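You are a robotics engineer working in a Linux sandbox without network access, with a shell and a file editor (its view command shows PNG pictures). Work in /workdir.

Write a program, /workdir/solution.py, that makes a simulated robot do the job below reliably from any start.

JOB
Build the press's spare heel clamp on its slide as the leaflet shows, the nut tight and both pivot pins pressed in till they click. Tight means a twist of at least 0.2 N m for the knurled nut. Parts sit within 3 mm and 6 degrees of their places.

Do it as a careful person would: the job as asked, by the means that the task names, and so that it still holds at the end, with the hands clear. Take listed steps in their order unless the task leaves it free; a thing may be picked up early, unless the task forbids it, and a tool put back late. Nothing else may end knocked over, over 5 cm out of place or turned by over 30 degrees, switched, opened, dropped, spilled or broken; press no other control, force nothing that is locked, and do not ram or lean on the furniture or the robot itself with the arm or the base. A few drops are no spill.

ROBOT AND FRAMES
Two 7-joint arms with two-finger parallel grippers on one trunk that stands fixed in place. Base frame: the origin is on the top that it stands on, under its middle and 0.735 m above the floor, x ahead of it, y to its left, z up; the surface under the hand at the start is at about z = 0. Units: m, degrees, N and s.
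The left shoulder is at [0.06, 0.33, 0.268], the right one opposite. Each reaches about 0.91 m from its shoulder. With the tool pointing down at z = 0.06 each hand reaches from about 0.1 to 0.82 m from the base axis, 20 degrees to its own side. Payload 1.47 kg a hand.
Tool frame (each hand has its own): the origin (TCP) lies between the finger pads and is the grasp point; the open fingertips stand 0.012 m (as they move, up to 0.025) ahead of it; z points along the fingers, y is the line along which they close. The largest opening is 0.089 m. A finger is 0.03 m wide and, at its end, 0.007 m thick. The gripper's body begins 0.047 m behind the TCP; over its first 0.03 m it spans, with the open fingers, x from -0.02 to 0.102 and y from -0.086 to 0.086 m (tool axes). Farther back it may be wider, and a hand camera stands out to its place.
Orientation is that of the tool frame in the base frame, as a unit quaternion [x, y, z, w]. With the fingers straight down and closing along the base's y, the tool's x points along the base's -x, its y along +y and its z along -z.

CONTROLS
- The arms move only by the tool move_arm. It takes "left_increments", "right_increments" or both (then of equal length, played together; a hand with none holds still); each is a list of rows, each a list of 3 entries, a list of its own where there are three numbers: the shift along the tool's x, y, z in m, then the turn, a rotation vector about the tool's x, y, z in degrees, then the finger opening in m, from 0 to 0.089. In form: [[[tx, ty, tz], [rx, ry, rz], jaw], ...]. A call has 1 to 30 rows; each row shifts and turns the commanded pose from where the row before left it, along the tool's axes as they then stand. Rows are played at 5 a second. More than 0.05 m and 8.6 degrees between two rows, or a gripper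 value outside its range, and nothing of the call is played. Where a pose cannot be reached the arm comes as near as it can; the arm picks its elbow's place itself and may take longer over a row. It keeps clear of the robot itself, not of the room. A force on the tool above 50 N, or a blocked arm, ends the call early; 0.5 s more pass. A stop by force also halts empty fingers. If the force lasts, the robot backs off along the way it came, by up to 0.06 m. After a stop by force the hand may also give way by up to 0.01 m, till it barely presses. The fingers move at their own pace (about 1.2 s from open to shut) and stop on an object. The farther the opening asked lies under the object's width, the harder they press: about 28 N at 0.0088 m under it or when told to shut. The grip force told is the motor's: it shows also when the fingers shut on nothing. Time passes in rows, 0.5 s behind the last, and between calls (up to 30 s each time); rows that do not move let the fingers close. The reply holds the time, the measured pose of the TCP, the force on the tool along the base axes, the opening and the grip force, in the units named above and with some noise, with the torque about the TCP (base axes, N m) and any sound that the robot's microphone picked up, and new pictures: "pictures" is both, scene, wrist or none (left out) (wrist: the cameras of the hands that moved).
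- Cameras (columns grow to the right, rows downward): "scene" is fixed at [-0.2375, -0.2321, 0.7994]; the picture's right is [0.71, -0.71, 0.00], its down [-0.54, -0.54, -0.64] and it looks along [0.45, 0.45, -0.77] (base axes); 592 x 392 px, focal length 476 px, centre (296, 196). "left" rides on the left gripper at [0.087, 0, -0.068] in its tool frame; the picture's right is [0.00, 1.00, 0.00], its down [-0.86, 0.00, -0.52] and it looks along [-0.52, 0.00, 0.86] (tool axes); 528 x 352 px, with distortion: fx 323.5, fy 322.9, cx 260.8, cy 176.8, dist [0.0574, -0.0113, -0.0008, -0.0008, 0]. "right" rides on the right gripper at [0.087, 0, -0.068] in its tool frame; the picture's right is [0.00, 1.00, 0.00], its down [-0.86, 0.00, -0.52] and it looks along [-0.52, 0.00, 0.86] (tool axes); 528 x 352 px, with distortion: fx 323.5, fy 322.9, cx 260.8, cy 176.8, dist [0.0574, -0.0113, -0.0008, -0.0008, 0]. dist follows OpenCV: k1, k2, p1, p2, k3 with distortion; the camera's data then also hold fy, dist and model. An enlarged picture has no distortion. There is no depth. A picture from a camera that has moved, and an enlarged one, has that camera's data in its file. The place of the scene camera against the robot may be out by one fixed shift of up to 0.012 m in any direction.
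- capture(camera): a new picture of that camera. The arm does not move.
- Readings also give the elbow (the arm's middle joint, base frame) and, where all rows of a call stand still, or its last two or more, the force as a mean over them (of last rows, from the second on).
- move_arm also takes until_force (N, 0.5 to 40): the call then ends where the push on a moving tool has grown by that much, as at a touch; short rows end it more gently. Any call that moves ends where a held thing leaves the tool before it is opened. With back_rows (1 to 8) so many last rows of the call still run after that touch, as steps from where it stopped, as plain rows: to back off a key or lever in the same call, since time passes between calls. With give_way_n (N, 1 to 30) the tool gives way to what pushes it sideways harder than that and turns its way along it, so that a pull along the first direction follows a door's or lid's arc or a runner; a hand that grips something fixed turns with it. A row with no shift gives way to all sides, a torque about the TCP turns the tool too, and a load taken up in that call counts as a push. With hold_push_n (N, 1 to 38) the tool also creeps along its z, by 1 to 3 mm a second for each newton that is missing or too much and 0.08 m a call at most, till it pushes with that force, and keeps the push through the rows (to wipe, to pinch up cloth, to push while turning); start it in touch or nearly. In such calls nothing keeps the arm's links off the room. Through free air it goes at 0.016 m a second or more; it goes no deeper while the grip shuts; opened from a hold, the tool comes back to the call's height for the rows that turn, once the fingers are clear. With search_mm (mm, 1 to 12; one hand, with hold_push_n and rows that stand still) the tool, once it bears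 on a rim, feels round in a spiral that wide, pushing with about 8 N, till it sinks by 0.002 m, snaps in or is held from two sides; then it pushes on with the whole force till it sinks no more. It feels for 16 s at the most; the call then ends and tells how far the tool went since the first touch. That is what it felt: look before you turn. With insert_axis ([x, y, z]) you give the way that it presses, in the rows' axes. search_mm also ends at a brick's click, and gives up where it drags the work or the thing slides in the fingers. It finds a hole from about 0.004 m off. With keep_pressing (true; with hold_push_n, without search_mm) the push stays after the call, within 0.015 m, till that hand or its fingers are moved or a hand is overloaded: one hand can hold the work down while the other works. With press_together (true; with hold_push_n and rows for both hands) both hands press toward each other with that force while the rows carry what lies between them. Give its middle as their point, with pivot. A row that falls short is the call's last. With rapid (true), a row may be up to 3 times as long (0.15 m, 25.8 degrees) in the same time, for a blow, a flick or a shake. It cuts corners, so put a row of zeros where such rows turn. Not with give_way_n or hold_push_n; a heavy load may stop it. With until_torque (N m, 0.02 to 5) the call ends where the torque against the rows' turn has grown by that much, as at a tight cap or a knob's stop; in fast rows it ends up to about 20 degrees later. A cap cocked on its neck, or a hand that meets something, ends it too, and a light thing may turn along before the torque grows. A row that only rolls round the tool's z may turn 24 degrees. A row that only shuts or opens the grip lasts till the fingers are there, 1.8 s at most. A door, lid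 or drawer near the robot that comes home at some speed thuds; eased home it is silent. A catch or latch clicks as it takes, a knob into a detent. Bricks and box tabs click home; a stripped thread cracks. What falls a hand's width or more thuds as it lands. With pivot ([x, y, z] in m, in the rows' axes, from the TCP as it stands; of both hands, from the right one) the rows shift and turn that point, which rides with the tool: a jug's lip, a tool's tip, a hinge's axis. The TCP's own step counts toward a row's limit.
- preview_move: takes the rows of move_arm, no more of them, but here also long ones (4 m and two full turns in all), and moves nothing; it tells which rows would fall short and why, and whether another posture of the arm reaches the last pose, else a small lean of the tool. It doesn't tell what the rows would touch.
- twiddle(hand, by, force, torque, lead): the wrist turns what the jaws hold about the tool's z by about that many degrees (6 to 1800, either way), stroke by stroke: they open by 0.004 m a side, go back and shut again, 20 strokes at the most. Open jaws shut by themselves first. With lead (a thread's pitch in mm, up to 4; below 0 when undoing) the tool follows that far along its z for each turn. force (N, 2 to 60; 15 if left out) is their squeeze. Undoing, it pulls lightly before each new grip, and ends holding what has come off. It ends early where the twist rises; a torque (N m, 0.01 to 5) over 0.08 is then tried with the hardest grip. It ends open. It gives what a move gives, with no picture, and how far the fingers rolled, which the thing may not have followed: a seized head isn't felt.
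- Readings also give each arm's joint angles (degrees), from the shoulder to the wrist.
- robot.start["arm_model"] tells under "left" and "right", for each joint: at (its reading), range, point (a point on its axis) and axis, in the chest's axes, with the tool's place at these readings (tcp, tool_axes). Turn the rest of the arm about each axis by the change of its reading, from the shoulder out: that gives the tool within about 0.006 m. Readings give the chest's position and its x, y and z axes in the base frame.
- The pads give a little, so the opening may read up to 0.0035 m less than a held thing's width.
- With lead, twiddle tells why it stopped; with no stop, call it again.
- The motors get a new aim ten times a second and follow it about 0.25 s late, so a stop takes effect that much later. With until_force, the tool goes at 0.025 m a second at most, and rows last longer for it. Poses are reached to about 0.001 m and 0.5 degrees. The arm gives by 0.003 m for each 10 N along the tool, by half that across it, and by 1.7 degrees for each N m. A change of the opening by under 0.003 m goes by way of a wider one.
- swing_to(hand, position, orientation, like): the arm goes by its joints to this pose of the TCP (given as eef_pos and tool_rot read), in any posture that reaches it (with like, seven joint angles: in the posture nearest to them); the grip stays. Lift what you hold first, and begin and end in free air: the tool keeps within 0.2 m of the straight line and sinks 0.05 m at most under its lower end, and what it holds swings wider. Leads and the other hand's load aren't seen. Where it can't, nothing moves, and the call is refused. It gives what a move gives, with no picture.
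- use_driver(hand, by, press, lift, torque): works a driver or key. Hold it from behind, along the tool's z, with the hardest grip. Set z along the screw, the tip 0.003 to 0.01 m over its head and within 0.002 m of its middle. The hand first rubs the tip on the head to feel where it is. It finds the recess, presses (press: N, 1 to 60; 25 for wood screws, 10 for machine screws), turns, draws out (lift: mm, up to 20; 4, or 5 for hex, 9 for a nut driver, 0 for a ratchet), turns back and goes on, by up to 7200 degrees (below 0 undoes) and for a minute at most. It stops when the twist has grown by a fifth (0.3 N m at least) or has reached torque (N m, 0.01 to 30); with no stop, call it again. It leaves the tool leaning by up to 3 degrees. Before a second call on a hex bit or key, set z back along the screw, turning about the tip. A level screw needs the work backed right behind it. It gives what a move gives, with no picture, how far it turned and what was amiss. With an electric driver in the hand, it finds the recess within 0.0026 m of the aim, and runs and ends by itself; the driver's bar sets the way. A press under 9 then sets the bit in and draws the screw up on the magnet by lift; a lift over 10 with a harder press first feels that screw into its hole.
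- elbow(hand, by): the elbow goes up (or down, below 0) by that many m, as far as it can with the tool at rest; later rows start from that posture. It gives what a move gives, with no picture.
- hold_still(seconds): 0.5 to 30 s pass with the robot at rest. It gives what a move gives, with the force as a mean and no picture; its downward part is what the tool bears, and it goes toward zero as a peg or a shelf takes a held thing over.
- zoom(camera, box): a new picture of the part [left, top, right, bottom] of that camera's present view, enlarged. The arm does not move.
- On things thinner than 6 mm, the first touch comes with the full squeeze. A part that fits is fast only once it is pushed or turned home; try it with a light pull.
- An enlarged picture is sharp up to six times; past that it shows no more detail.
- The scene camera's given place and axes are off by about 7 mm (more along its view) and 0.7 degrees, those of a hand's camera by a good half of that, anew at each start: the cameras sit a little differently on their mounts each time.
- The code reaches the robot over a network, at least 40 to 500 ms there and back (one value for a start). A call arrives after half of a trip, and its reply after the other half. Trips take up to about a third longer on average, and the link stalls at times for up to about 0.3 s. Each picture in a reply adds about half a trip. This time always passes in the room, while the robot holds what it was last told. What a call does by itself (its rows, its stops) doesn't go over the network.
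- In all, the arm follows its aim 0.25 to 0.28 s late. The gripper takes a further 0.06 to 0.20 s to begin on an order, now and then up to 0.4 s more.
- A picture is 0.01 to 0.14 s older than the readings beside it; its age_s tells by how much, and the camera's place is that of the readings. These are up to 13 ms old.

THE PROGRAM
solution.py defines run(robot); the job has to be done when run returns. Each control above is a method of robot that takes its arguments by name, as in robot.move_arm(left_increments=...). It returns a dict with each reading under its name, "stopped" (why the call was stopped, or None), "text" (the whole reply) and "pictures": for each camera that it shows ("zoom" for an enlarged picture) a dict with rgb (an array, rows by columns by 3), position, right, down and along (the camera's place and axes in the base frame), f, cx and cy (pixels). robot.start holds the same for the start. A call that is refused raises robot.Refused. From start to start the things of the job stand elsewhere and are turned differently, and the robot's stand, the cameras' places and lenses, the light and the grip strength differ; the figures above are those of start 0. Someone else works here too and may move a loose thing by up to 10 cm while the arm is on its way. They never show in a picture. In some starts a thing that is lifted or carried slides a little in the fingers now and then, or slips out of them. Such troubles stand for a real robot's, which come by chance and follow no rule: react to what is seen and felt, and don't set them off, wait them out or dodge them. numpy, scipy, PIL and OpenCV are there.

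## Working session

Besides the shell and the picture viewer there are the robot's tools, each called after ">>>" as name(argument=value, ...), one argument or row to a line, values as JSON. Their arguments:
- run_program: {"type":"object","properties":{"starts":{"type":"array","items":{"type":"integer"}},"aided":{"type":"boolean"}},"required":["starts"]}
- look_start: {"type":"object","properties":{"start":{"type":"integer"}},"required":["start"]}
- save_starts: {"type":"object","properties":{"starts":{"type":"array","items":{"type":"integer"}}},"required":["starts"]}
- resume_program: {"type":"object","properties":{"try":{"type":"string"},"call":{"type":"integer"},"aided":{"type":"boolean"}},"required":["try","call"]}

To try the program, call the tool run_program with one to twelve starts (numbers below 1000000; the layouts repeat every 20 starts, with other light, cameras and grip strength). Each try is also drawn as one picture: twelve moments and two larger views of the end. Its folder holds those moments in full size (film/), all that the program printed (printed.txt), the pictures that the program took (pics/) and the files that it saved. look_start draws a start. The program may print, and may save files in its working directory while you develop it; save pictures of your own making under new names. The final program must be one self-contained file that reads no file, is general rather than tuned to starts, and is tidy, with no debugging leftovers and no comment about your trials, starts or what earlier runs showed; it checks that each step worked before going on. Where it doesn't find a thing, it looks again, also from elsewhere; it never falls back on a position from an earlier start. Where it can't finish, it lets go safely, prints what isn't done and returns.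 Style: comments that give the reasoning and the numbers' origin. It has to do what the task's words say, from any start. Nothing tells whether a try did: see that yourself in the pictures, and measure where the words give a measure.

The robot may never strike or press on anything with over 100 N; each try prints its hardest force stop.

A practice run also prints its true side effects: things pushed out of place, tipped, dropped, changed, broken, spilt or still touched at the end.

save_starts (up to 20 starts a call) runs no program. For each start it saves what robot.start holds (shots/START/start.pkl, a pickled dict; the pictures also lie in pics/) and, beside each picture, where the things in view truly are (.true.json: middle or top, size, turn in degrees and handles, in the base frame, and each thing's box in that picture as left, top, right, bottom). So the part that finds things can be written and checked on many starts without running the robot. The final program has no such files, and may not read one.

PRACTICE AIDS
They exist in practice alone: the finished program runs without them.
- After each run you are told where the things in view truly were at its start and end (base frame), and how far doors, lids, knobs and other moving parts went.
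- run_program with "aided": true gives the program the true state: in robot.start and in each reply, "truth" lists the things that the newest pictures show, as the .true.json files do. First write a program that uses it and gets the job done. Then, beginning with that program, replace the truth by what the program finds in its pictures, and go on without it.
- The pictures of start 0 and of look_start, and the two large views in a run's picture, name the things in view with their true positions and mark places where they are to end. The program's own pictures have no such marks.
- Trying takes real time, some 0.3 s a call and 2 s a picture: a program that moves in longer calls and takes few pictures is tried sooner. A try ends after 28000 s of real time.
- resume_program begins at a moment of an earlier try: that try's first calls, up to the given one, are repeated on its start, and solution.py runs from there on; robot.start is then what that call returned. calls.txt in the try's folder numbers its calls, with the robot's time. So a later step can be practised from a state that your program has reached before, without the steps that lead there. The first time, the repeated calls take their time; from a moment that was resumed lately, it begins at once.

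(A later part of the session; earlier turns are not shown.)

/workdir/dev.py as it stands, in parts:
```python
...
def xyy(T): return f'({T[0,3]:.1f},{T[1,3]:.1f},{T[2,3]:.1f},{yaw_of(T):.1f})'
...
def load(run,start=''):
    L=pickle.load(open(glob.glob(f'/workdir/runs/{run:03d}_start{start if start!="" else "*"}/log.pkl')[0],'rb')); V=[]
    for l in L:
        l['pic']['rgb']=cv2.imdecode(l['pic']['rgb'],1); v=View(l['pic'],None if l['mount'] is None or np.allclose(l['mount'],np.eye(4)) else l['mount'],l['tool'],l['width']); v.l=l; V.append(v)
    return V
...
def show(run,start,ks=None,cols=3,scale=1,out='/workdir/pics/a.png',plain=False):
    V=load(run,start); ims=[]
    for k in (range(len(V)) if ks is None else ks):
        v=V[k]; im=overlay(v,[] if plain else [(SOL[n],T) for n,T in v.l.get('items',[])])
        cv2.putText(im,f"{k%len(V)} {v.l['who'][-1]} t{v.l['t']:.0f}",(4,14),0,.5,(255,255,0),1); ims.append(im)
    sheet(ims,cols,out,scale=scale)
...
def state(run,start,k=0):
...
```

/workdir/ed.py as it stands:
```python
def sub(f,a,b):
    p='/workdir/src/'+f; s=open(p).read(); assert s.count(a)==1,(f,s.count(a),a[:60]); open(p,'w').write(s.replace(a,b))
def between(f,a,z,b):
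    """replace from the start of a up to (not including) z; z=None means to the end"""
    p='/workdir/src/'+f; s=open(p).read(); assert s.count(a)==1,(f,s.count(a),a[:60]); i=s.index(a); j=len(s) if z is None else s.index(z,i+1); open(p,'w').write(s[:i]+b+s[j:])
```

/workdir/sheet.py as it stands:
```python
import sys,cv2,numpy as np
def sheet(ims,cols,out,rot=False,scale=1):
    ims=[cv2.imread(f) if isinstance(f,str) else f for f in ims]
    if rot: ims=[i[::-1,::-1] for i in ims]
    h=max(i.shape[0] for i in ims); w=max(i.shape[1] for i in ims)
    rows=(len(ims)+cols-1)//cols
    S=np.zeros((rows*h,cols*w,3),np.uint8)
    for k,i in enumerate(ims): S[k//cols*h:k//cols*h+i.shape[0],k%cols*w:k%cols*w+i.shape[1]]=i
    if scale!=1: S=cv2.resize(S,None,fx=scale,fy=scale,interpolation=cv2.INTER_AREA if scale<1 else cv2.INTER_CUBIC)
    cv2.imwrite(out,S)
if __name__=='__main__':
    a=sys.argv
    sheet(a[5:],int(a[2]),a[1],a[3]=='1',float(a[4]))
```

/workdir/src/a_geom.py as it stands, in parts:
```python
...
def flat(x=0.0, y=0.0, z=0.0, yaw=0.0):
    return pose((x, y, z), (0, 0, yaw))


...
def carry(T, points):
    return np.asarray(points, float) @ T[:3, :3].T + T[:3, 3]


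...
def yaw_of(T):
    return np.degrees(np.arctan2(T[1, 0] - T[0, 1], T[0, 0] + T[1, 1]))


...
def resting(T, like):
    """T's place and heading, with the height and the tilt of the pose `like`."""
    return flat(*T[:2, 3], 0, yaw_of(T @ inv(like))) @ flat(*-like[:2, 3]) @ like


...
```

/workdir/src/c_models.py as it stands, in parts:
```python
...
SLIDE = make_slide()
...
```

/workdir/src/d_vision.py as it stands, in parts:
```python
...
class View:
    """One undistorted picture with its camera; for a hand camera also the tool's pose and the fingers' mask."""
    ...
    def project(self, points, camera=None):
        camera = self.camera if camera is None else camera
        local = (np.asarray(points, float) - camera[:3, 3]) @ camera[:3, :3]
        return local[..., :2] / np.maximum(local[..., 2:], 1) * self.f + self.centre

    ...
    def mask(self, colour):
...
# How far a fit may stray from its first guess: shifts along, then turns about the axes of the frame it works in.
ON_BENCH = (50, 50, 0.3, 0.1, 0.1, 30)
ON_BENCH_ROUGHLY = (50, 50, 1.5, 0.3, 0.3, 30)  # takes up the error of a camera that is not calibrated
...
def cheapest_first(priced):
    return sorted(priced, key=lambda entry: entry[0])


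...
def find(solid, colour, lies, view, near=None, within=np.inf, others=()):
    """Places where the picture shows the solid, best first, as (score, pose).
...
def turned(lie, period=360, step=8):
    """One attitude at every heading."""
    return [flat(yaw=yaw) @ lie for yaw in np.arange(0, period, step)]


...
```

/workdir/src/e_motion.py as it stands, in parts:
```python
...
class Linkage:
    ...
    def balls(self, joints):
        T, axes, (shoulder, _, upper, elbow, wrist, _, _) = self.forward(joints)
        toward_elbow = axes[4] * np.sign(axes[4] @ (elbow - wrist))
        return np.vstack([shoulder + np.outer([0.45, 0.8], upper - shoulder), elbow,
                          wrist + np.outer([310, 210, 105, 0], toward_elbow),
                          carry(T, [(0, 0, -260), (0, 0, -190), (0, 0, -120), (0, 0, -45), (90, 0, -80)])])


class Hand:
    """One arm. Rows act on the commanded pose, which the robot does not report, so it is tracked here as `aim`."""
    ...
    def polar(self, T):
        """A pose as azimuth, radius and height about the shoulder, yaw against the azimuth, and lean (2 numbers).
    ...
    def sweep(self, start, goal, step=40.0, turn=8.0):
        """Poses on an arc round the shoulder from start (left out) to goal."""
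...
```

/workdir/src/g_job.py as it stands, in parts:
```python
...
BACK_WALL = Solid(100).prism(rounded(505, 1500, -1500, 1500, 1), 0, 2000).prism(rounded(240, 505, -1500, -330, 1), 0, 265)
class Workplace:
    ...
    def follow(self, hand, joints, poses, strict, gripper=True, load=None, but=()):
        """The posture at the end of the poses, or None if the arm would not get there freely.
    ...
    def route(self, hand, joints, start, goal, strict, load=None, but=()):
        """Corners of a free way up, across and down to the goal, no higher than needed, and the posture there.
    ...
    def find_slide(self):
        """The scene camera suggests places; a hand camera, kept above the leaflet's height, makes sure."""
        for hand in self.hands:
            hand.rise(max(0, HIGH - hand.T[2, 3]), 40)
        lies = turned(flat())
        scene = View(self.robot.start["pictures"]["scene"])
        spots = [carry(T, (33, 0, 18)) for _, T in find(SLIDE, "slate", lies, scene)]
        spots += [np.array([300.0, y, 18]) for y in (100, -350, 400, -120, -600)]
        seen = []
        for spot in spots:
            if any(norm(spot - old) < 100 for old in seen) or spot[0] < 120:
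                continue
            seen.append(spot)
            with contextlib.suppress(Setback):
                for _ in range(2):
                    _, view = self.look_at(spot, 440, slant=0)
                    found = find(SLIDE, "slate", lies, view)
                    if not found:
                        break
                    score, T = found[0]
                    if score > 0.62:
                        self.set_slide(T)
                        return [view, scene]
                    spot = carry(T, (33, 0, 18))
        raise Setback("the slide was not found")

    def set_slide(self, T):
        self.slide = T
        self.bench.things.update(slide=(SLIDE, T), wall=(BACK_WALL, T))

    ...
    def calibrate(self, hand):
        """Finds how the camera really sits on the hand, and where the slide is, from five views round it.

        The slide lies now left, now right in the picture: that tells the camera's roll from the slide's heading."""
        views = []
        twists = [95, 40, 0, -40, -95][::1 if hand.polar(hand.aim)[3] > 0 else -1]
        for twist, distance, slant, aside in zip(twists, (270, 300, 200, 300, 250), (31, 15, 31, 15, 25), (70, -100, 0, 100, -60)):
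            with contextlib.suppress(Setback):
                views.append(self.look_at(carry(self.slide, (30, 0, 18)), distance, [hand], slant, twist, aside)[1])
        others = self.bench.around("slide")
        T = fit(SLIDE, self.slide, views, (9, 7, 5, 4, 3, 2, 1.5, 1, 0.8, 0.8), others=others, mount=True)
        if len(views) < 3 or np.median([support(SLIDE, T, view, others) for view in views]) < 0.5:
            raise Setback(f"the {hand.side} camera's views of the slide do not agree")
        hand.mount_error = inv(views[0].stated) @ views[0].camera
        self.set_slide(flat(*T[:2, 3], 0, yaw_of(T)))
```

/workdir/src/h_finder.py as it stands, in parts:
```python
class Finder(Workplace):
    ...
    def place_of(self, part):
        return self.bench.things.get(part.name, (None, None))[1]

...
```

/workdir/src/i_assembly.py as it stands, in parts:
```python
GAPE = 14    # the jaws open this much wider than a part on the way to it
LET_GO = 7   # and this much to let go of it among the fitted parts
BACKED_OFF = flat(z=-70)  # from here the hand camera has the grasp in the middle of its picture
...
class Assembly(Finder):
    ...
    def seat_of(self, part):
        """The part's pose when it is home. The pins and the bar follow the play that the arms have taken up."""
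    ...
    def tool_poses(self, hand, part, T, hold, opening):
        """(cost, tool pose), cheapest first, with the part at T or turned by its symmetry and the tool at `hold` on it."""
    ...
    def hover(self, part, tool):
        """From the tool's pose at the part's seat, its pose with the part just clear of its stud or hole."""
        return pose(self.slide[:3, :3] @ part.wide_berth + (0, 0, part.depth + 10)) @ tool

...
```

```bash
cd /workdir && python3 - <<'E'
from ed import *
sub('g_job.py','''        self.slide = T
        self.bench.things.update(slide=(SLIDE, T), wall=(BACK_WALL, T))''','''        self.slide = resting(T, flat())
        self.bench.things.update(slide=(SLIDE, self.slide), wall=(BACK_WALL, self.slide))''')
sub('g_job.py','self.set_slide(flat(*T[:2, 3], 0, yaw_of(T)))','self.set_slide(T)')
sub('d_vision.py','ON_BENCH = (50, 50, 0.3, 0.1, 0.1, 30)','ON_BENCH = (50, 50, 0.05, 0.05, 0.05, 30)')
E
cat > why.py <<'E'
from dev import *
def why(run,s,k=None,n=4):
    S=pickle.load(open(f'runs/{run:03d}_start{s}/states.pkl','rb'))
    if k is None: k=next(i for i,x in enumerate(S) if len(x)==4)
    name=[x['step'] for x in S[:k+1] if 'step' in x][-1]
    w,d=state(run,s,k); part=next(p for p in w.parts if p.name==name)
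    print('##',s,k,name,xyy(w.place_of(part)),[(h.side,h.parked,h.polar(h.aim).round()[:4],h.joints.round()) for h in w.hands])
    for h in w.hands:
        rows=[]
        for i,g in enumerate(part.grasps):
            a=w.tool_poses(h,part,w.place_of(part),g.tool,g.width+GAPE); b=w.tool_poses(h,part,flat(z=g.short)@w.seat_of(part),g.tool,g.width+LET_GO)
            rows.append((i,a,b,g))
        print(h.side,' '.join(f'{i}:{len(a)}/{len(b)}' for i,a,b,g in rows))
        ch=cheapest_first((x[0]+y[0]+g.cost,i,x[1],y[1]) for i,a,b,g in rows for x in a[:4] for y in b[:3])
        for c,i,pick,put in ch[:n]:
            q,T,res=h.joints,h.aim,[]
            for above,below in ((pick@BACKED_OFF,pick),(w.hover(part,put),put)):
                way,q=w.route(h,q,T,above,False)
                if way is None: res.append('no route'); break
                res.append('ok' if w.follow(h,q,h.sweep(above,below),False,gripper=False) is not None else 'no descent'); T=above
            print('  ',round(c,1),i,h.polar(pick).round(),h.polar(put).round(),res)
    return w,part
if __name__=='__main__':
    for s in sys.argv[2:]: why(int(sys.argv[1]),int(s),n=2)
E
python3 why.py 26 1 7 8 9 12
```

```text
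## 1 6 last pin (217.7,18.3,18.0,-40.2) [('left', False, array([-59., 349., 153.,  79.]), array([ 28., -20.,  31., 147.,  14.,  51.,  69.])), ('right', True, array([-29., 410., 330., 100.]), array([ -4., -14., -22., 114.,  -5.,  80., -95.]))]
left 0:0/6 1:0/6 2:0/6 3:0/6 4:0/6 5:0/6
right 0:0/6 1:0/6 2:0/6 3:0/6 4:0/6 5:0/6
## 7 6 red arm (206.0,167.0,-1.9,143.6) [('left', True, array([ 60., 409., 330.,  -1.]), array([-26., -16., -29., 114.,  -8.,  80.,   6.])), ('right', False, array([ 75., 489., 150., -15.]), array([ 61.,  -2.,  12., 144., -41.,  10.,  52.]))]
left 0:0/1 1:0/1 2:0/1 3:0/1 4:0/1 5:0/1 6:0/1 7:0/1 8:0/1 9:0/1
right 0:0/1 1:0/1 2:0/1 3:0/0 4:0/1 5:0/1 6:0/1 7:0/1 8:0/1 9:0/0
## 8 20 tie bar (370.3,-536.1,0.0,75.2) [('left', True, array([  13.,  409.,  330., -100.]), array([ 11., -15., -21., 114.,  -5.,  79., -95.])), ('right', False, array([-33., 220., 127., -43.]), array([-28., -38., -11., 166.,  -1.,  61.,  40.]))]
left 0:0/0 1:0/0 2:0/0 3:0/0 4:0/0 5:0/0 6:0/0 7:0/0 8:0/0 9:0/0 10:0/0 11:0/0 12:0/0 13:0/0 14:0/0 15:0/0 16:0/0 17:0/0 18:0/0 19:0/0 20:0/0 21:0/0 22:0/0 23:0/0 24:0/0 25:0/0 26:0/0 27:0/0 28:0/0 29:0/0
right 0:2/0 1:2/0 2:2/0 3:2/0 4:2/0 5:2/0 6:2/0 7:2/0 8:2/0 9:2/0 10:2/0 11:2/0 12:2/0 13:2/0 14:2/0 15:2/0 16:2/0 17:2/0 18:2/0 19:2/0 20:2/0 21:2/0 22:2/0 23:2/0 24:2/0 25:2/0 26:2/0 27:2/0 28:2/0 29:2/0
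## 9 6 red arm (106.2,237.2,0.0,15.5) [('left', True, array([ 63., 410., 329.,  85.]), array([-63., -14.,  -0., 115.,  -0.,  79.,  85.])), ('right', False, array([ 61., 476., 127., -61.]), array([ 77.,   9., -16., 124.,   3.,  47.,  58.]))]
left 0:0/1 1:0/1 2:0/1 3:0/1 4:0/1 5:0/1 6:0/1 7:0/1 8:0/1 9:0/1
right 0:0/1 1:0/1 2:0/1 3:0/1 4:0/1 5:0/1 6:0/1 7:0/1 8:0/1 9:0/1
## 12 9 tie bar (125.8,3.9,0.0,110.4) [('left', False, array([-55., 311., 127., -21.]), array([ 68., -26., -13., 160.,  -8.,  42., -15.])), ('right', True, array([-29., 410., 330.,  36.]), array([ -2., -15., -24., 114.,  -6.,  80., -30.]))]
left 0:0/0 1:0/0 2:0/0 3:0/1 4:0/1 5:0/0 6:0/0 7:0/0 8:0/1 9:0/1 10:0/0 11:0/0 12:0/2 13:0/0 14:0/2 15:0/0 16:0/2 17:0/0 18:0/2 19:0/0 20:0/0 21:0/2 22:0/0 23:0/2 24:0/0 25:0/0 26:0/0 27:0/2 28:0/0 29:0/2
right 0:0/0 1:0/0 2:0/0 3:0/1 4:0/1 5:0/0 6:0/0 7:0/0 8:0/1 9:0/1 10:0/0 11:0/0 12:0/2 13:0/0 14:0/2 15:0/0 16:0/2 17:0/0 18:0/2 19:0/0 20:0/0 21:0/2 22:0/0 23:0/2 24:0/0 25:0/0 26:0/0 27:0/2 28:0/0 29:0/2
```

```bash
cd /workdir && cut -c1-210 runs/026_start6/trace.txt | head -22; sed -n '/== heel/,/== knurled/p' runs/026_start9/dbg.txt | grep -v "STATE\|SOUND\|cands" | cut -c1-150; grep -B3 "grip<put_on" runs/026_start9/trace.txt | cut -c1-200; python3 -c "
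from dev import *
show(26,6,None)"
```

```text
1 t1.1 l play<line<rise  p[386.8 -51.2 330.2] F[0.0, 0.6, -0.1] M[0.0, -0.01, -0.02] w88.6 q[  45    5    4   95    0   81 -130] 
2 t2.2 r play<line<rise  p[  68.3 -730.   330. ] F[-0.8, -0.1, 1.0] M[-0.02, -0.01, 0.03] w88.7 q[-88 -15  -1 116   0  79  92] 
3 preview_move r reaches<try_travel<look_at 0
4 t8.9 r play<try_travel<look_at  p[ 261.9 -336.   354.7] F[-0.8, -1.2, -0.9] M[-0.02, -0.02, -0.01] w88.7 q[-44 -56  40 130   1 104  99] 
5 zoom r look<_look2<look_at 0
6 preview_move l reaches<try_travel<look_at 1
7 t14.0 l play<try_travel<look_at  p[318.4 132.4 355.5] F[-0.1, -0.6, -0.6] M[0.05, 0.01, -0.03] w88.6 q[  29  -29  -11  127   26   88 -102] 
8 zoom l look<_look2<look_at 1
9 preview_move l reaches<try_travel<look_at 2
10 t18.5 l play<try_travel<look_at  p[300.9 421.1 350.1] F[-0.2, -0.8, 0.0] M[0.0, 0.01, 0.0] w88.6 q[   5  -41  -34  129    8   95 -102] the left forearm leant on something, up to 39 N | hardest press of base,
11 preview_move r reaches<try_travel<look_at 2
12 t23.3 r play<try_travel<look_at  p[270.2 -95.7 355.9] F[-0.4, 0.0, -0.2] M[-0.03, -0.02, 0.02] w88.7 q[ -8 -57  49 127  11  85  68] the left forearm leant on something, up to 8 N | hardest press of base, tru
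13 zoom r look<_look2<look_at 2
14 preview_move r reaches<try_travel<look_at 3
15 t29.8 r play<try_travel<look_at  p[ 269.1 -328.7  354.7] F[0.2, 0.7, -0.2] M[0.05, -0.02, -0.02] w88.7 q[-45 -55  41 129   2 104 100] the left forearm leant on something, up to 7 N | hardest press of base, t
16 zoom r look<_look2<look_at 3
17 preview_move r reaches<try_travel<look_at 4
18 t34.0 r play<try_travel<look_at  p[ 318.3 -567.   354.5] F[0.3, -0.9, 0.0] M[-0.03, 0.01, 0.03] w88.7 q[-63 -32  31 127 -16  79  87] the left forearm leant on something, up to 8 N | hardest press of base, tr
19 zoom r look<_look2<look_at 4
20 preview_move r reaches<try_travel<look_at 5
21 t38.5 r play<try_travel<look_at  p[ 264.5 -334.   353.3] F[0.6, 0.5, 0.5] M[0.0, -0.01, -0.01] w88.7 q[-44 -56  40 130   2 104  99] the left forearm leant on something, up to 9 N | hardest press of base, tru
22 zoom r look<_look2<look_at 5
== heel band 138.1
  choose left 2.16 2.16 True [array([ 27., 287.,  43., -94.,   0.,   0.]), array([-49., 303.,  61., -11.,   0.,   0.])]
  sight 19 heel band 0.89 (344.7,431.5,0.0,-6.4)
  grip 157.1 14.3 22.2 miss [ 0.  -0.4  0.2] [-0.4  0.4  0.5]
  held 20 0.9 [ 0.2  0.3 -2.7] [ 0.1 -0.4 -0.5] 14.3
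  down [ 0.7 -0.  28.3] [-0.2  0.3 -1.5]
  search [-0.8 -0.3  2.6] [-0.3 -0.2  2.3] : [-0.0011, -0.0001, -0.025] | stopped in row 3 (left hand): it sank and bears again, or is held from two s
  held 21 0.92 [ 0.1 -0.1 -0.2] [ 0.2 -0.1  0.1] 14.3
  down [ 0.1 -0.5  2.8] [ 0.4 -0.7 -1. ]
  search [-0.9 -0.6  1.9] [ 8.1 -3.   3.4] : [-0.0009, -0.0001, -0.0009]
heel band: the left hand did not get to its goal 
SETBACK 205.0 [258.9 102.1  59.8]
  examine 28 heel band 0.98 (297.5,95.1,0.0,1.5) (290.8,85.5,16.8,-0.4)
== knurled nut 241.9
```

View /workdir/pics/a.png

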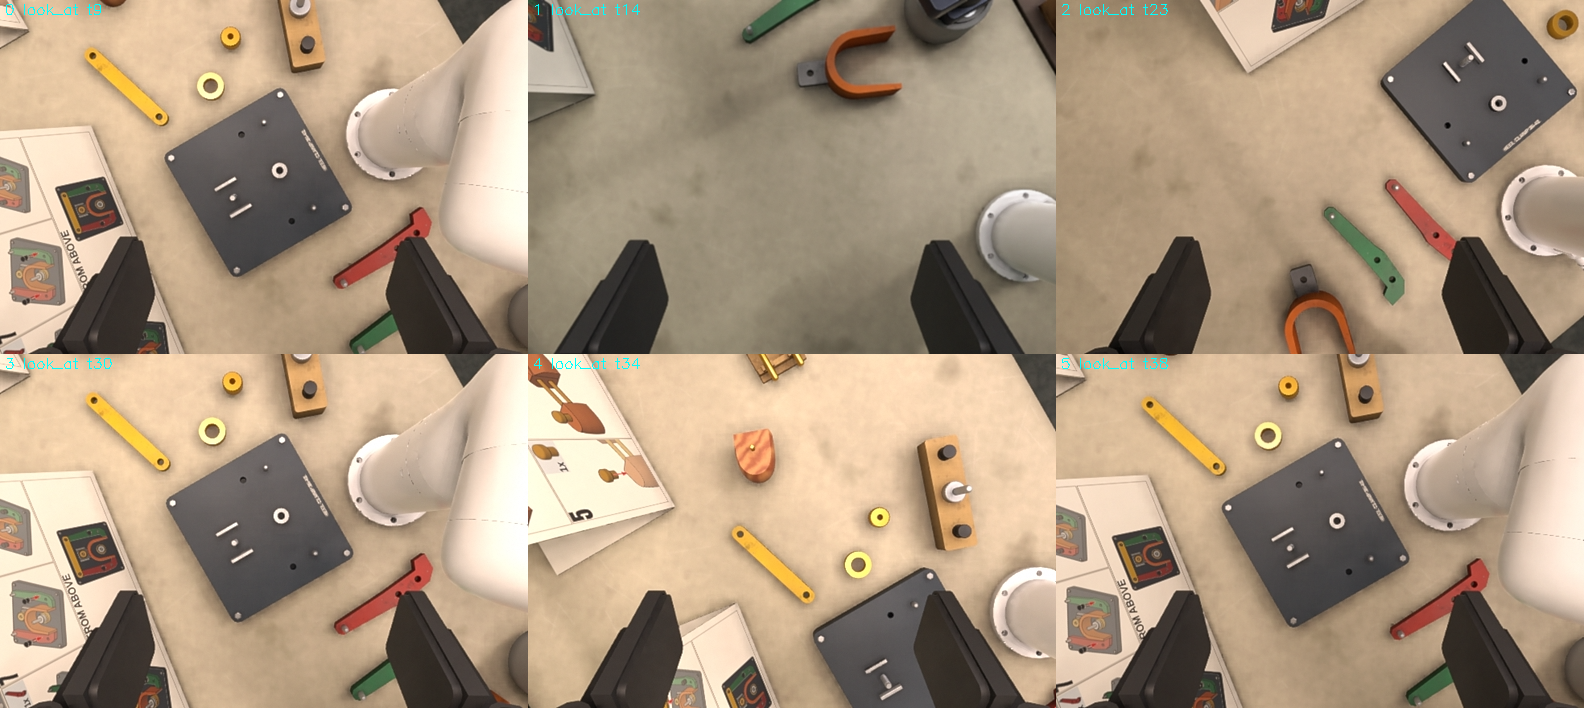

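```bash
cd /workdir && grep -l "leant" runs/0*/trace.txt; grep -h -m1 "leant" runs/026_start6/trace.txt | cut -c130-; grep -B4 -A1 " t205.0" runs/026_start9/trace.txt | cut -c1-220; python3 - <<'E'
from dev import *
V=load(26,6)
for v in (V[0],V[3]):
    m=v.mask('slate'); print(m.mean().round(3), v._hsv[230,250], v.rgb[230,250], v.rgb[60,150],[(round(s,2),xyy(T)) for s,T in find(SLIDE,'slate',turned(flat()),v)[:3]])
s=pickle.load(open('shots/6/start.pkl','rb')); h=Hand(SimpleNamespace(start=s),'left')
print(h.linkage.balls(np.array([5,-41,-34,129,8,95,-102.])).round()[:9].T)
ims=[]
for i,sl in ((6,flat(220,-365)),(4,flat(272,-174,0,45)),(1,flat(220,135))):
    v=View(pickle.load(open(f'shots/{i}/start.pkl','rb'))['pictures']['scene']); im=v.rgb[...,::-1].copy()
    for y in (800,900,1000):
        for z in range(0,500,20): cv2.circle(im,tuple(v.project(carry(sl,(505,y,z))).astype(int)),1,(0,0,255),-1)
        for x in range(-300,505,20): cv2.circle(im,tuple(v.project(carry(sl,(x,y,0))).astype(int)),1,(0,0,255),-1)
    ims.append(im); print(v.eye)
sheet(ims,3,'pics/a.png')
E
```

```text
runs/026_start6/trace.txt
95 -102] the left forearm leant on something, up to 39 N | hardest press of base, trunk or arm so far: 38 N | stops so far: 1 | stopped in row 12 (left hand): the arm was blocked
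103 t179.0 l play<line<insert {'until_force': 5} p[259.9 102.6  87.1] F[-0.3, -0.3, -0.8] M[0.03, -0.01, 0.0] w14.3 q[ 28 -19  22 162  12  37 -21] 
104 t183.9 l play<line<insert {'until_force': 5} p[259.9 102.2  60.7] F[0.4, -0.7, -1.0] M[0.03, -0.04, -0.02] w14.3 q[ 28 -14  23 163  11  30 -20] stopped in row 20 (left hand): the force on the tool changed by as much 
105 t201.3 l play<insert<_insert2 {'hold_push_n': 10, 'search_mm': 3} p[258.9 102.1  59.8] F[8.1, -3.0, 3.4] M[0.11, -0.06, 0.05] w14.3 q[ 29 -14  22 164  13  28 -22] the left tool went since the first touch: [-0.0009, -
106 t203.3 l play<grip<let_go  p[258.9 102.1  59.7] F[-0.1, -0.2, 0.3] M[0.01, 0.0, -0.01] w20.5 q[ 29 -14  22 164  13  28 -22] 
107 t205.0 l play<line<let_go  p[254.2 106.7  75.7] F[0.8, -0.4, 0.7] M[0.0, -0.02, 0.02] w20.5 q[ 30 -19  21 164  14  33 -23] 
108 preview_move l reaches<try_travel<look_at 22
0.028 [190.1    0.05   0.37] [71 70 69] [236 203 167] []
0.028 [206.27   0.05   0.38] [76 74 74] [252 218 178] []
[[-26. -93. -96. -72.  21. 119. 217. 288. 291.]
 [337. 343. 373. 412. 448. 485. 522. 553. 517.]
 [368. 445. 518. 588. 583. 577. 572. 573. 513.]]
[-668.1 -953.2  854.7]
[ 104.9 -328.  1036.9]
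[-274.8 -244.8  709.5]
```

View /workdir/pics/a.png

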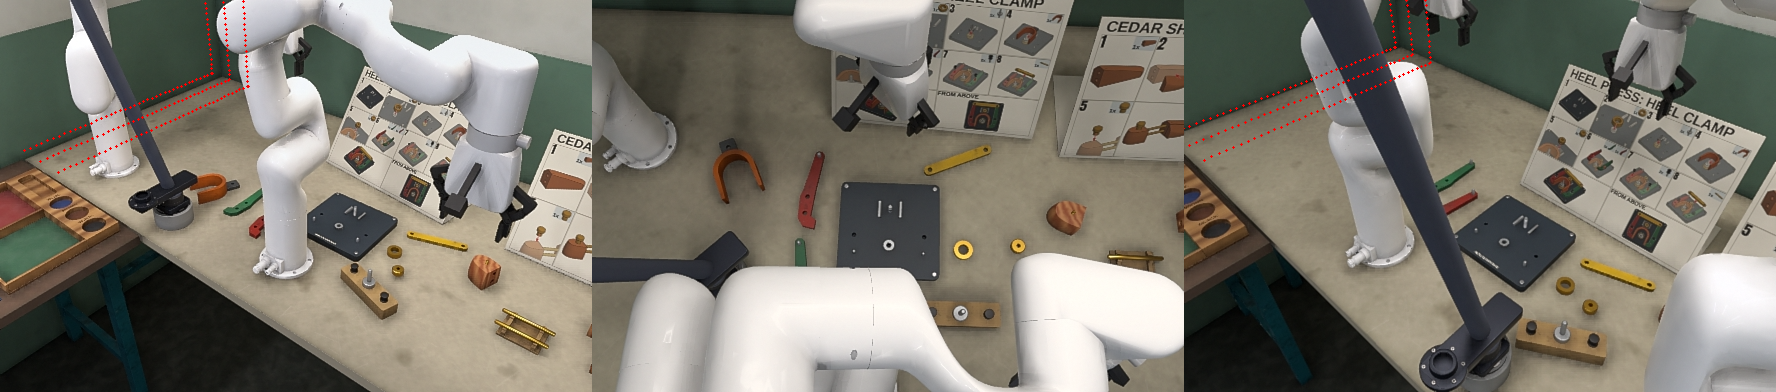

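```bash
cd /workdir && for f in runs/026_start*/trace.txt runs/018_start*/trace.txt; do grep -A3 "search_mm" $f | grep -A3 -P "search_mm(?!.*stopped)" | sed 's/ q\[[^]]*\]//; s/ M\[[^]]*\]//' | cut -c1-240; done
```

```text
79 t140.7 l play<insert<_insert2 {'hold_push_n': 10, 'search_mm': 3} p[258.8 152.4  59.6] F[-1.8, -1.5, 7.5] w14.4 the left tool went since the first touch: [-0.0018, 0.0003, -0.0013]
80 t142.6 l play<grip<let_go  p[258.8 152.4  59.5] F[0.7, 0.5, 0.8] w20.3 
81 t144.2 l play<line<let_go  p[258.9 154.1  76.9] F[0.7, 0.3, 0.0] w20.3 
82 t145.6 l play<line<let_go  p[258.7 155.6 126.7] F[0.2, 0.5, 0.0] w20.3 
339 t740.8 r play<insert<_insert2 {'hold_push_n': 10, 'search_mm': 3} p[ 272.4 -298.9   43.2] F[-1.9, 7.2, 4.0] w23.4 the right tool went since the first touch: [0.0005, 0.0006, -0.0015]
340 t742.2 r play<grip<let_go  p[ 272.3 -299.    43.2] F[0.2, 0.2, 0.6] w29.9 
341 t743.8 r play<line<let_go  p[ 272.2 -299.9   61.1] F[0.0, 0.2, -0.8] w29.9 
342 t745.2 r play<line<let_go  p[ 271.4 -300.   111.4] F[-0.7, 0.5, 0.6] w29.9 
105 t201.3 l play<insert<_insert2 {'hold_push_n': 10, 'search_mm': 3} p[258.9 102.1  59.8] F[8.1, -3.0, 3.4] w14.3 the left tool went since the first touch: [-0.0009, -0.0001, -0.0009]
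106 t203.3 l play<grip<let_go  p[258.9 102.1  59.7] F[-0.1, -0.2, 0.3] w20.5 
107 t205.0 l play<line<let_go  p[254.2 106.7  75.7] F[0.8, -0.4, 0.7] w20.5 
108 preview_move l reaches<try_travel<look_at 22
```

```bash
cd /workdir && ls && wc -l src/* && cat build.sh && cat src/a_geom.py src/b_solid.py
```

```text
build.sh
dev.py
ed.py
exp.py
lint.py
m1.py
m2.py
m3.py
m4.py
m5.py
old_h.txt
pics
plate.pkl
plate2.pkl
plates.pkl
runs
sheet.py
shots
sm.sh
solution.py
src
start0
t.py
why.py
xlib.py
   76 src/a_geom.py
  117 src/b_solid.py
   82 src/c_models.py
  259 src/d_vision.py
  266 src/e_motion.py
  102 src/f_parts.py
  192 src/g_job.py
   94 src/h_finder.py
  323 src/i_assembly.py
   16 src/y_run.py
   56 src/z_dev.py
 1583 total
#!/bin/bash
# build.sh [dev ["python config"]] | build.sh exp.py
cd /workdir; python3 - "$1" "$2" <<'P'
import glob,sys
fs=sorted(glob.glob('src/[a-y]_*.py'))+(['src/z_dev.py'] if sys.argv[1] else [])
if sys.argv[1] not in ('','dev'): fs.append(sys.argv[1])
s='\n\n\n'.join(open(f).read().strip('\n') for f in fs)+'\n'
if not sys.argv[1]: s=''.join(l for l in s.splitlines(True) if not l.rstrip().endswith('#D'))
s=s.replace('#CONFIG',sys.argv[2])
compile(s,'solution.py','exec'); open('solution.py','w').write(s)
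P
import contextlib
import dataclasses
import functools
import itertools
from types import SimpleNamespace

import cv2
import numpy as np
from scipy.spatial.transform import Rotation


# ---------------------------------------------------------------- poses

def pose(at=(0, 0, 0), turn=(0, 0, 0)):
    """4 x 4 pose from a position and a rotation vector."""
    T = np.eye(4)
    T[:3, :3] = cv2.Rodrigues(np.radians(np.asarray(turn, float)))[0]
    T[:3, 3] = at
    return T


def flat(x=0.0, y=0.0, z=0.0, yaw=0.0):
    return pose((x, y, z), (0, 0, yaw))


def downward(x=0.0, y=0.0, z=0.0, yaw=0.0):
    """Tool pose with the fingers straight down and the camera's side toward yaw."""
    return flat(x, y, z, yaw) @ np.diag([1.0, -1.0, -1.0, 1.0])


def inv(T):
    return np.linalg.inv(T)


def carry(T, points):
    return np.asarray(points, float) @ T[:3, :3].T + T[:3, 3]


def turn_of(T):
    return Rotation.from_matrix(T[:3, :3]).as_rotvec(degrees=True)


def yaw_of(T):
    return np.degrees(np.arctan2(T[1, 0] - T[0, 1], T[0, 0] + T[1, 1]))


def tilt_of(T):
    return np.degrees(np.arccos(np.clip(T[2, 2], -1, 1)))


def resting(T, like):
    """T's place and heading, with the height and the tilt of the pose `like`."""
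    return flat(*T[:2, 3], 0, yaw_of(T @ inv(like))) @ flat(*-like[:2, 3]) @ like


def wrap(angle):
    return (angle + 180) % 360 - 180


def norm(v):
    return np.linalg.norm(v, axis=-1)


def unit(v):
    return v / np.maximum(norm(v), 1e-9)[..., None]


def arc(x, y, r, start, end, count):
    a = np.radians(np.linspace(start, end, count))
    return np.c_[x + r * np.cos(a), y + r * np.sin(a)]


def rounded(x0, x1, y0, y1, r):
    """Outline of a rectangle with round corners."""
    return np.vstack([arc(x1 - r, y1 - r, r, 0, 90, 7), arc(x0 + r, y1 - r, r, 90, 180, 7),
                      arc(x0 + r, y0 + r, r, 180, 270, 7), arc(x1 - r, y0 + r, r, 270, 360, 7)])
# ---------------------------------------------------------------- shapes

class Solid:
    """A part as a union of upright prisms and turned bodies, less its bores.

    It gives the edges that a camera should see and tells what it hides."""

    def __init__(self, spacing):
        self.spacing = spacing  # between the points sampled along an edge
        self.cells = min(5, 20 / spacing)  # raster cells per mm in a prism's inside test
        self.prisms, self.bodies, self.bores = [], [], []
        self.points, self.tangents, self.faint = np.zeros((0, 3)), np.zeros((0, 3)), []

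    def _add_edge(self, outline, z, spacing):
        loop = np.vstack([outline, outline[:1]])
        steps = np.diff(loop, axis=0)
        run = np.r_[0, np.cumsum(norm(steps))]
        count = max(8, int(run[-1] / spacing))
        at = (np.arange(count) + 0.5) * run[-1] / count
        k = np.searchsorted(run, at) - 1
        along = unit(steps[k])
        xy = loop[k] + along * (at - run[k])[:, None]
        self.points = np.vstack([self.points, np.c_[xy, np.full(count, z)]])
        self.tangents = np.vstack([self.tangents, np.c_[along, np.zeros(count)]])

    def _add_circle(self, x, y, r, z):
        self._add_edge(arc(x, y, r, 0, 358, 180), z, min(self.spacing, r / 3))

    def prism(self, outline, z0, z1):
        outline = np.asarray(outline, float)
        corner = outline.min(0) - 3 / self.cells
        cells = (outline - corner) * self.cells
        raster = np.zeros(np.ceil(cells.max(0)[::-1] + 3).astype(int), np.uint8)
        cv2.fillPoly(raster, [np.round(cells).astype(np.int32)], 1)
        self.prisms.append((outline, z0, z1, corner, cv2.erode(raster, None) > 0))
        self._add_edge(outline, z1, self.spacing)
        self._add_edge(outline, z0, 2.5 * self.spacing)  # a foot blurs into its shadow: fewer samples
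        return self

    def body(self, x, y, profile, faint=()):
        """Turned body from (radius, z) pairs, z rising; the corners listed as `faint` show only in its outline."""
        self.bodies.append((np.array([x, y], float), np.array(profile, float)))
        for k, (r, z) in enumerate(profile):
            first = len(self.points)
            self._add_circle(x, y, r, z)
            if k in faint:
                self.faint += range(first, len(self.points))
        return self

    def bore(self, x, y, r, z0, z1):
        self.bores.append((np.array([x, y], float), r, z0, z1))
        self._add_circle(x, y, r, z1)
        return self

    def printed(self, start, end):
        """A line printed on the surface."""
        start, end = np.asarray(start, float), np.asarray(end, float)
        points = np.linspace(start, end, int(norm(end - start) / self.spacing))
        self.points = np.vstack([self.points, points])
        self.tangents = np.vstack([self.tangents, np.tile(unit(end - start), (len(points), 1))])

    def bounds(self):
        corners = [np.r_[xy, z] for outline, z0, z1, _, _ in self.prisms for xy in outline for z in (z0, z1)]
        corners += [np.r_[centre + side * r, z] for centre, profile in self.bodies for r, z in profile for side in (-1, 1)]
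        return np.min(corners, axis=0), np.max(corners, axis=0)

    def contains(self, points):
        xy, z = points[..., :2], points[..., 2]
        inside = np.zeros(z.shape, bool)
        for _, z0, z1, corner, raster in self.prisms:
            level = (z > z0) & (z < z1)
            cell = np.clip(np.round((xy[level] - corner) * self.cells).astype(int), 0, np.array(raster.shape[::-1]) - 1)
            inside[level] |= raster[cell[:, 1], cell[:, 0]]
        for centre, profile in self.bodies:
            level = (z > profile[0, 1]) & (z < profile[-1, 1])
            inside[level] |= norm(xy[level] - centre) < np.interp(z[level], profile[:, 1], profile[:, 0]) - 0.15
        for centre, r, z0, z1 in self.bores:
            inside[inside] = (norm(xy[inside] - centre) > r + 0.15) | (z[inside] < z0) | (z[inside] > z1)
        return inside

    def hides(self, points, eye):
        """Which of the points this solid hides from the eye (all in its own frame)."""
        steps = np.r_[0.5, 1, 1.7, np.arange(2.5, 20, 1.5), np.arange(20, 80, 3.0)]
        return self.contains(points[:, None] + unit(eye - points)[:, None] * steps[:, None]).any(1)

    def edges(self, eye):
        """Points and tangents of the edges in sight of the eye, with the turned bodies' flanks."""
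        points, tangents = [self.points], [self.tangents]
        for centre, profile in self.bodies:
            to_eye = eye[:2] - centre
            for (r0, z0), (r1, z1) in zip(profile[:-1], profile[1:]):
                if r0 != r1 or z1 - z0 < 3 or norm(to_eye) < 2 * r0:
                    continue
                z = np.arange(z0 + 1, z1 - 0.5, min(self.spacing, 1.5))
                for side in (-1, 1):
                    a = np.arctan2(to_eye[1], to_eye[0]) + side * np.arccos(r0 / norm(to_eye))
                    xy = centre + r0 * np.array([np.cos(a), np.sin(a)])
                    points.append(np.c_[np.tile(xy, (len(z), 1)), z])
                    tangents.append(np.tile([0.0, 0.0, 1.0], (len(z), 1)))
        points, tangents = np.vstack(points), np.vstack(tangents)
        seen = ~self.hides(points, eye)
        seen[self.faint] &= ~self.hides(points[self.faint], 2 * points[self.faint] - eye)
        return points[seen], tangents[seen]

    def patches(self):
        """Flat or convex pieces of the surface, as corner points, that together fill the silhouette."""
        pieces = []
        for outline, z0, z1, _, _ in self.prisms[:1]:  # further prisms are fittings of another colour
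            outline = cv2.approxPolyDP(outline.astype(np.float32), 0.5, True)[:, 0]
            foot, top = (np.c_[outline, np.full(len(outline), z)] for z in (z0, z1))
            pieces += [(foot, False), (top, False)]
            pieces += [(np.array([foot[k - 1], foot[k], top[k], top[k - 1]]), False) for k in range(len(top))]
        for centre, profile in [] if self.prisms else self.bodies:
            rims = [np.c_[arc(*centre, r, 0, 345, 24), np.full(24, z)] for r, z in profile]
            pieces += [(np.vstack(pair), True) for pair in zip(rims[:-1], rims[1:])]
        return pieces
```

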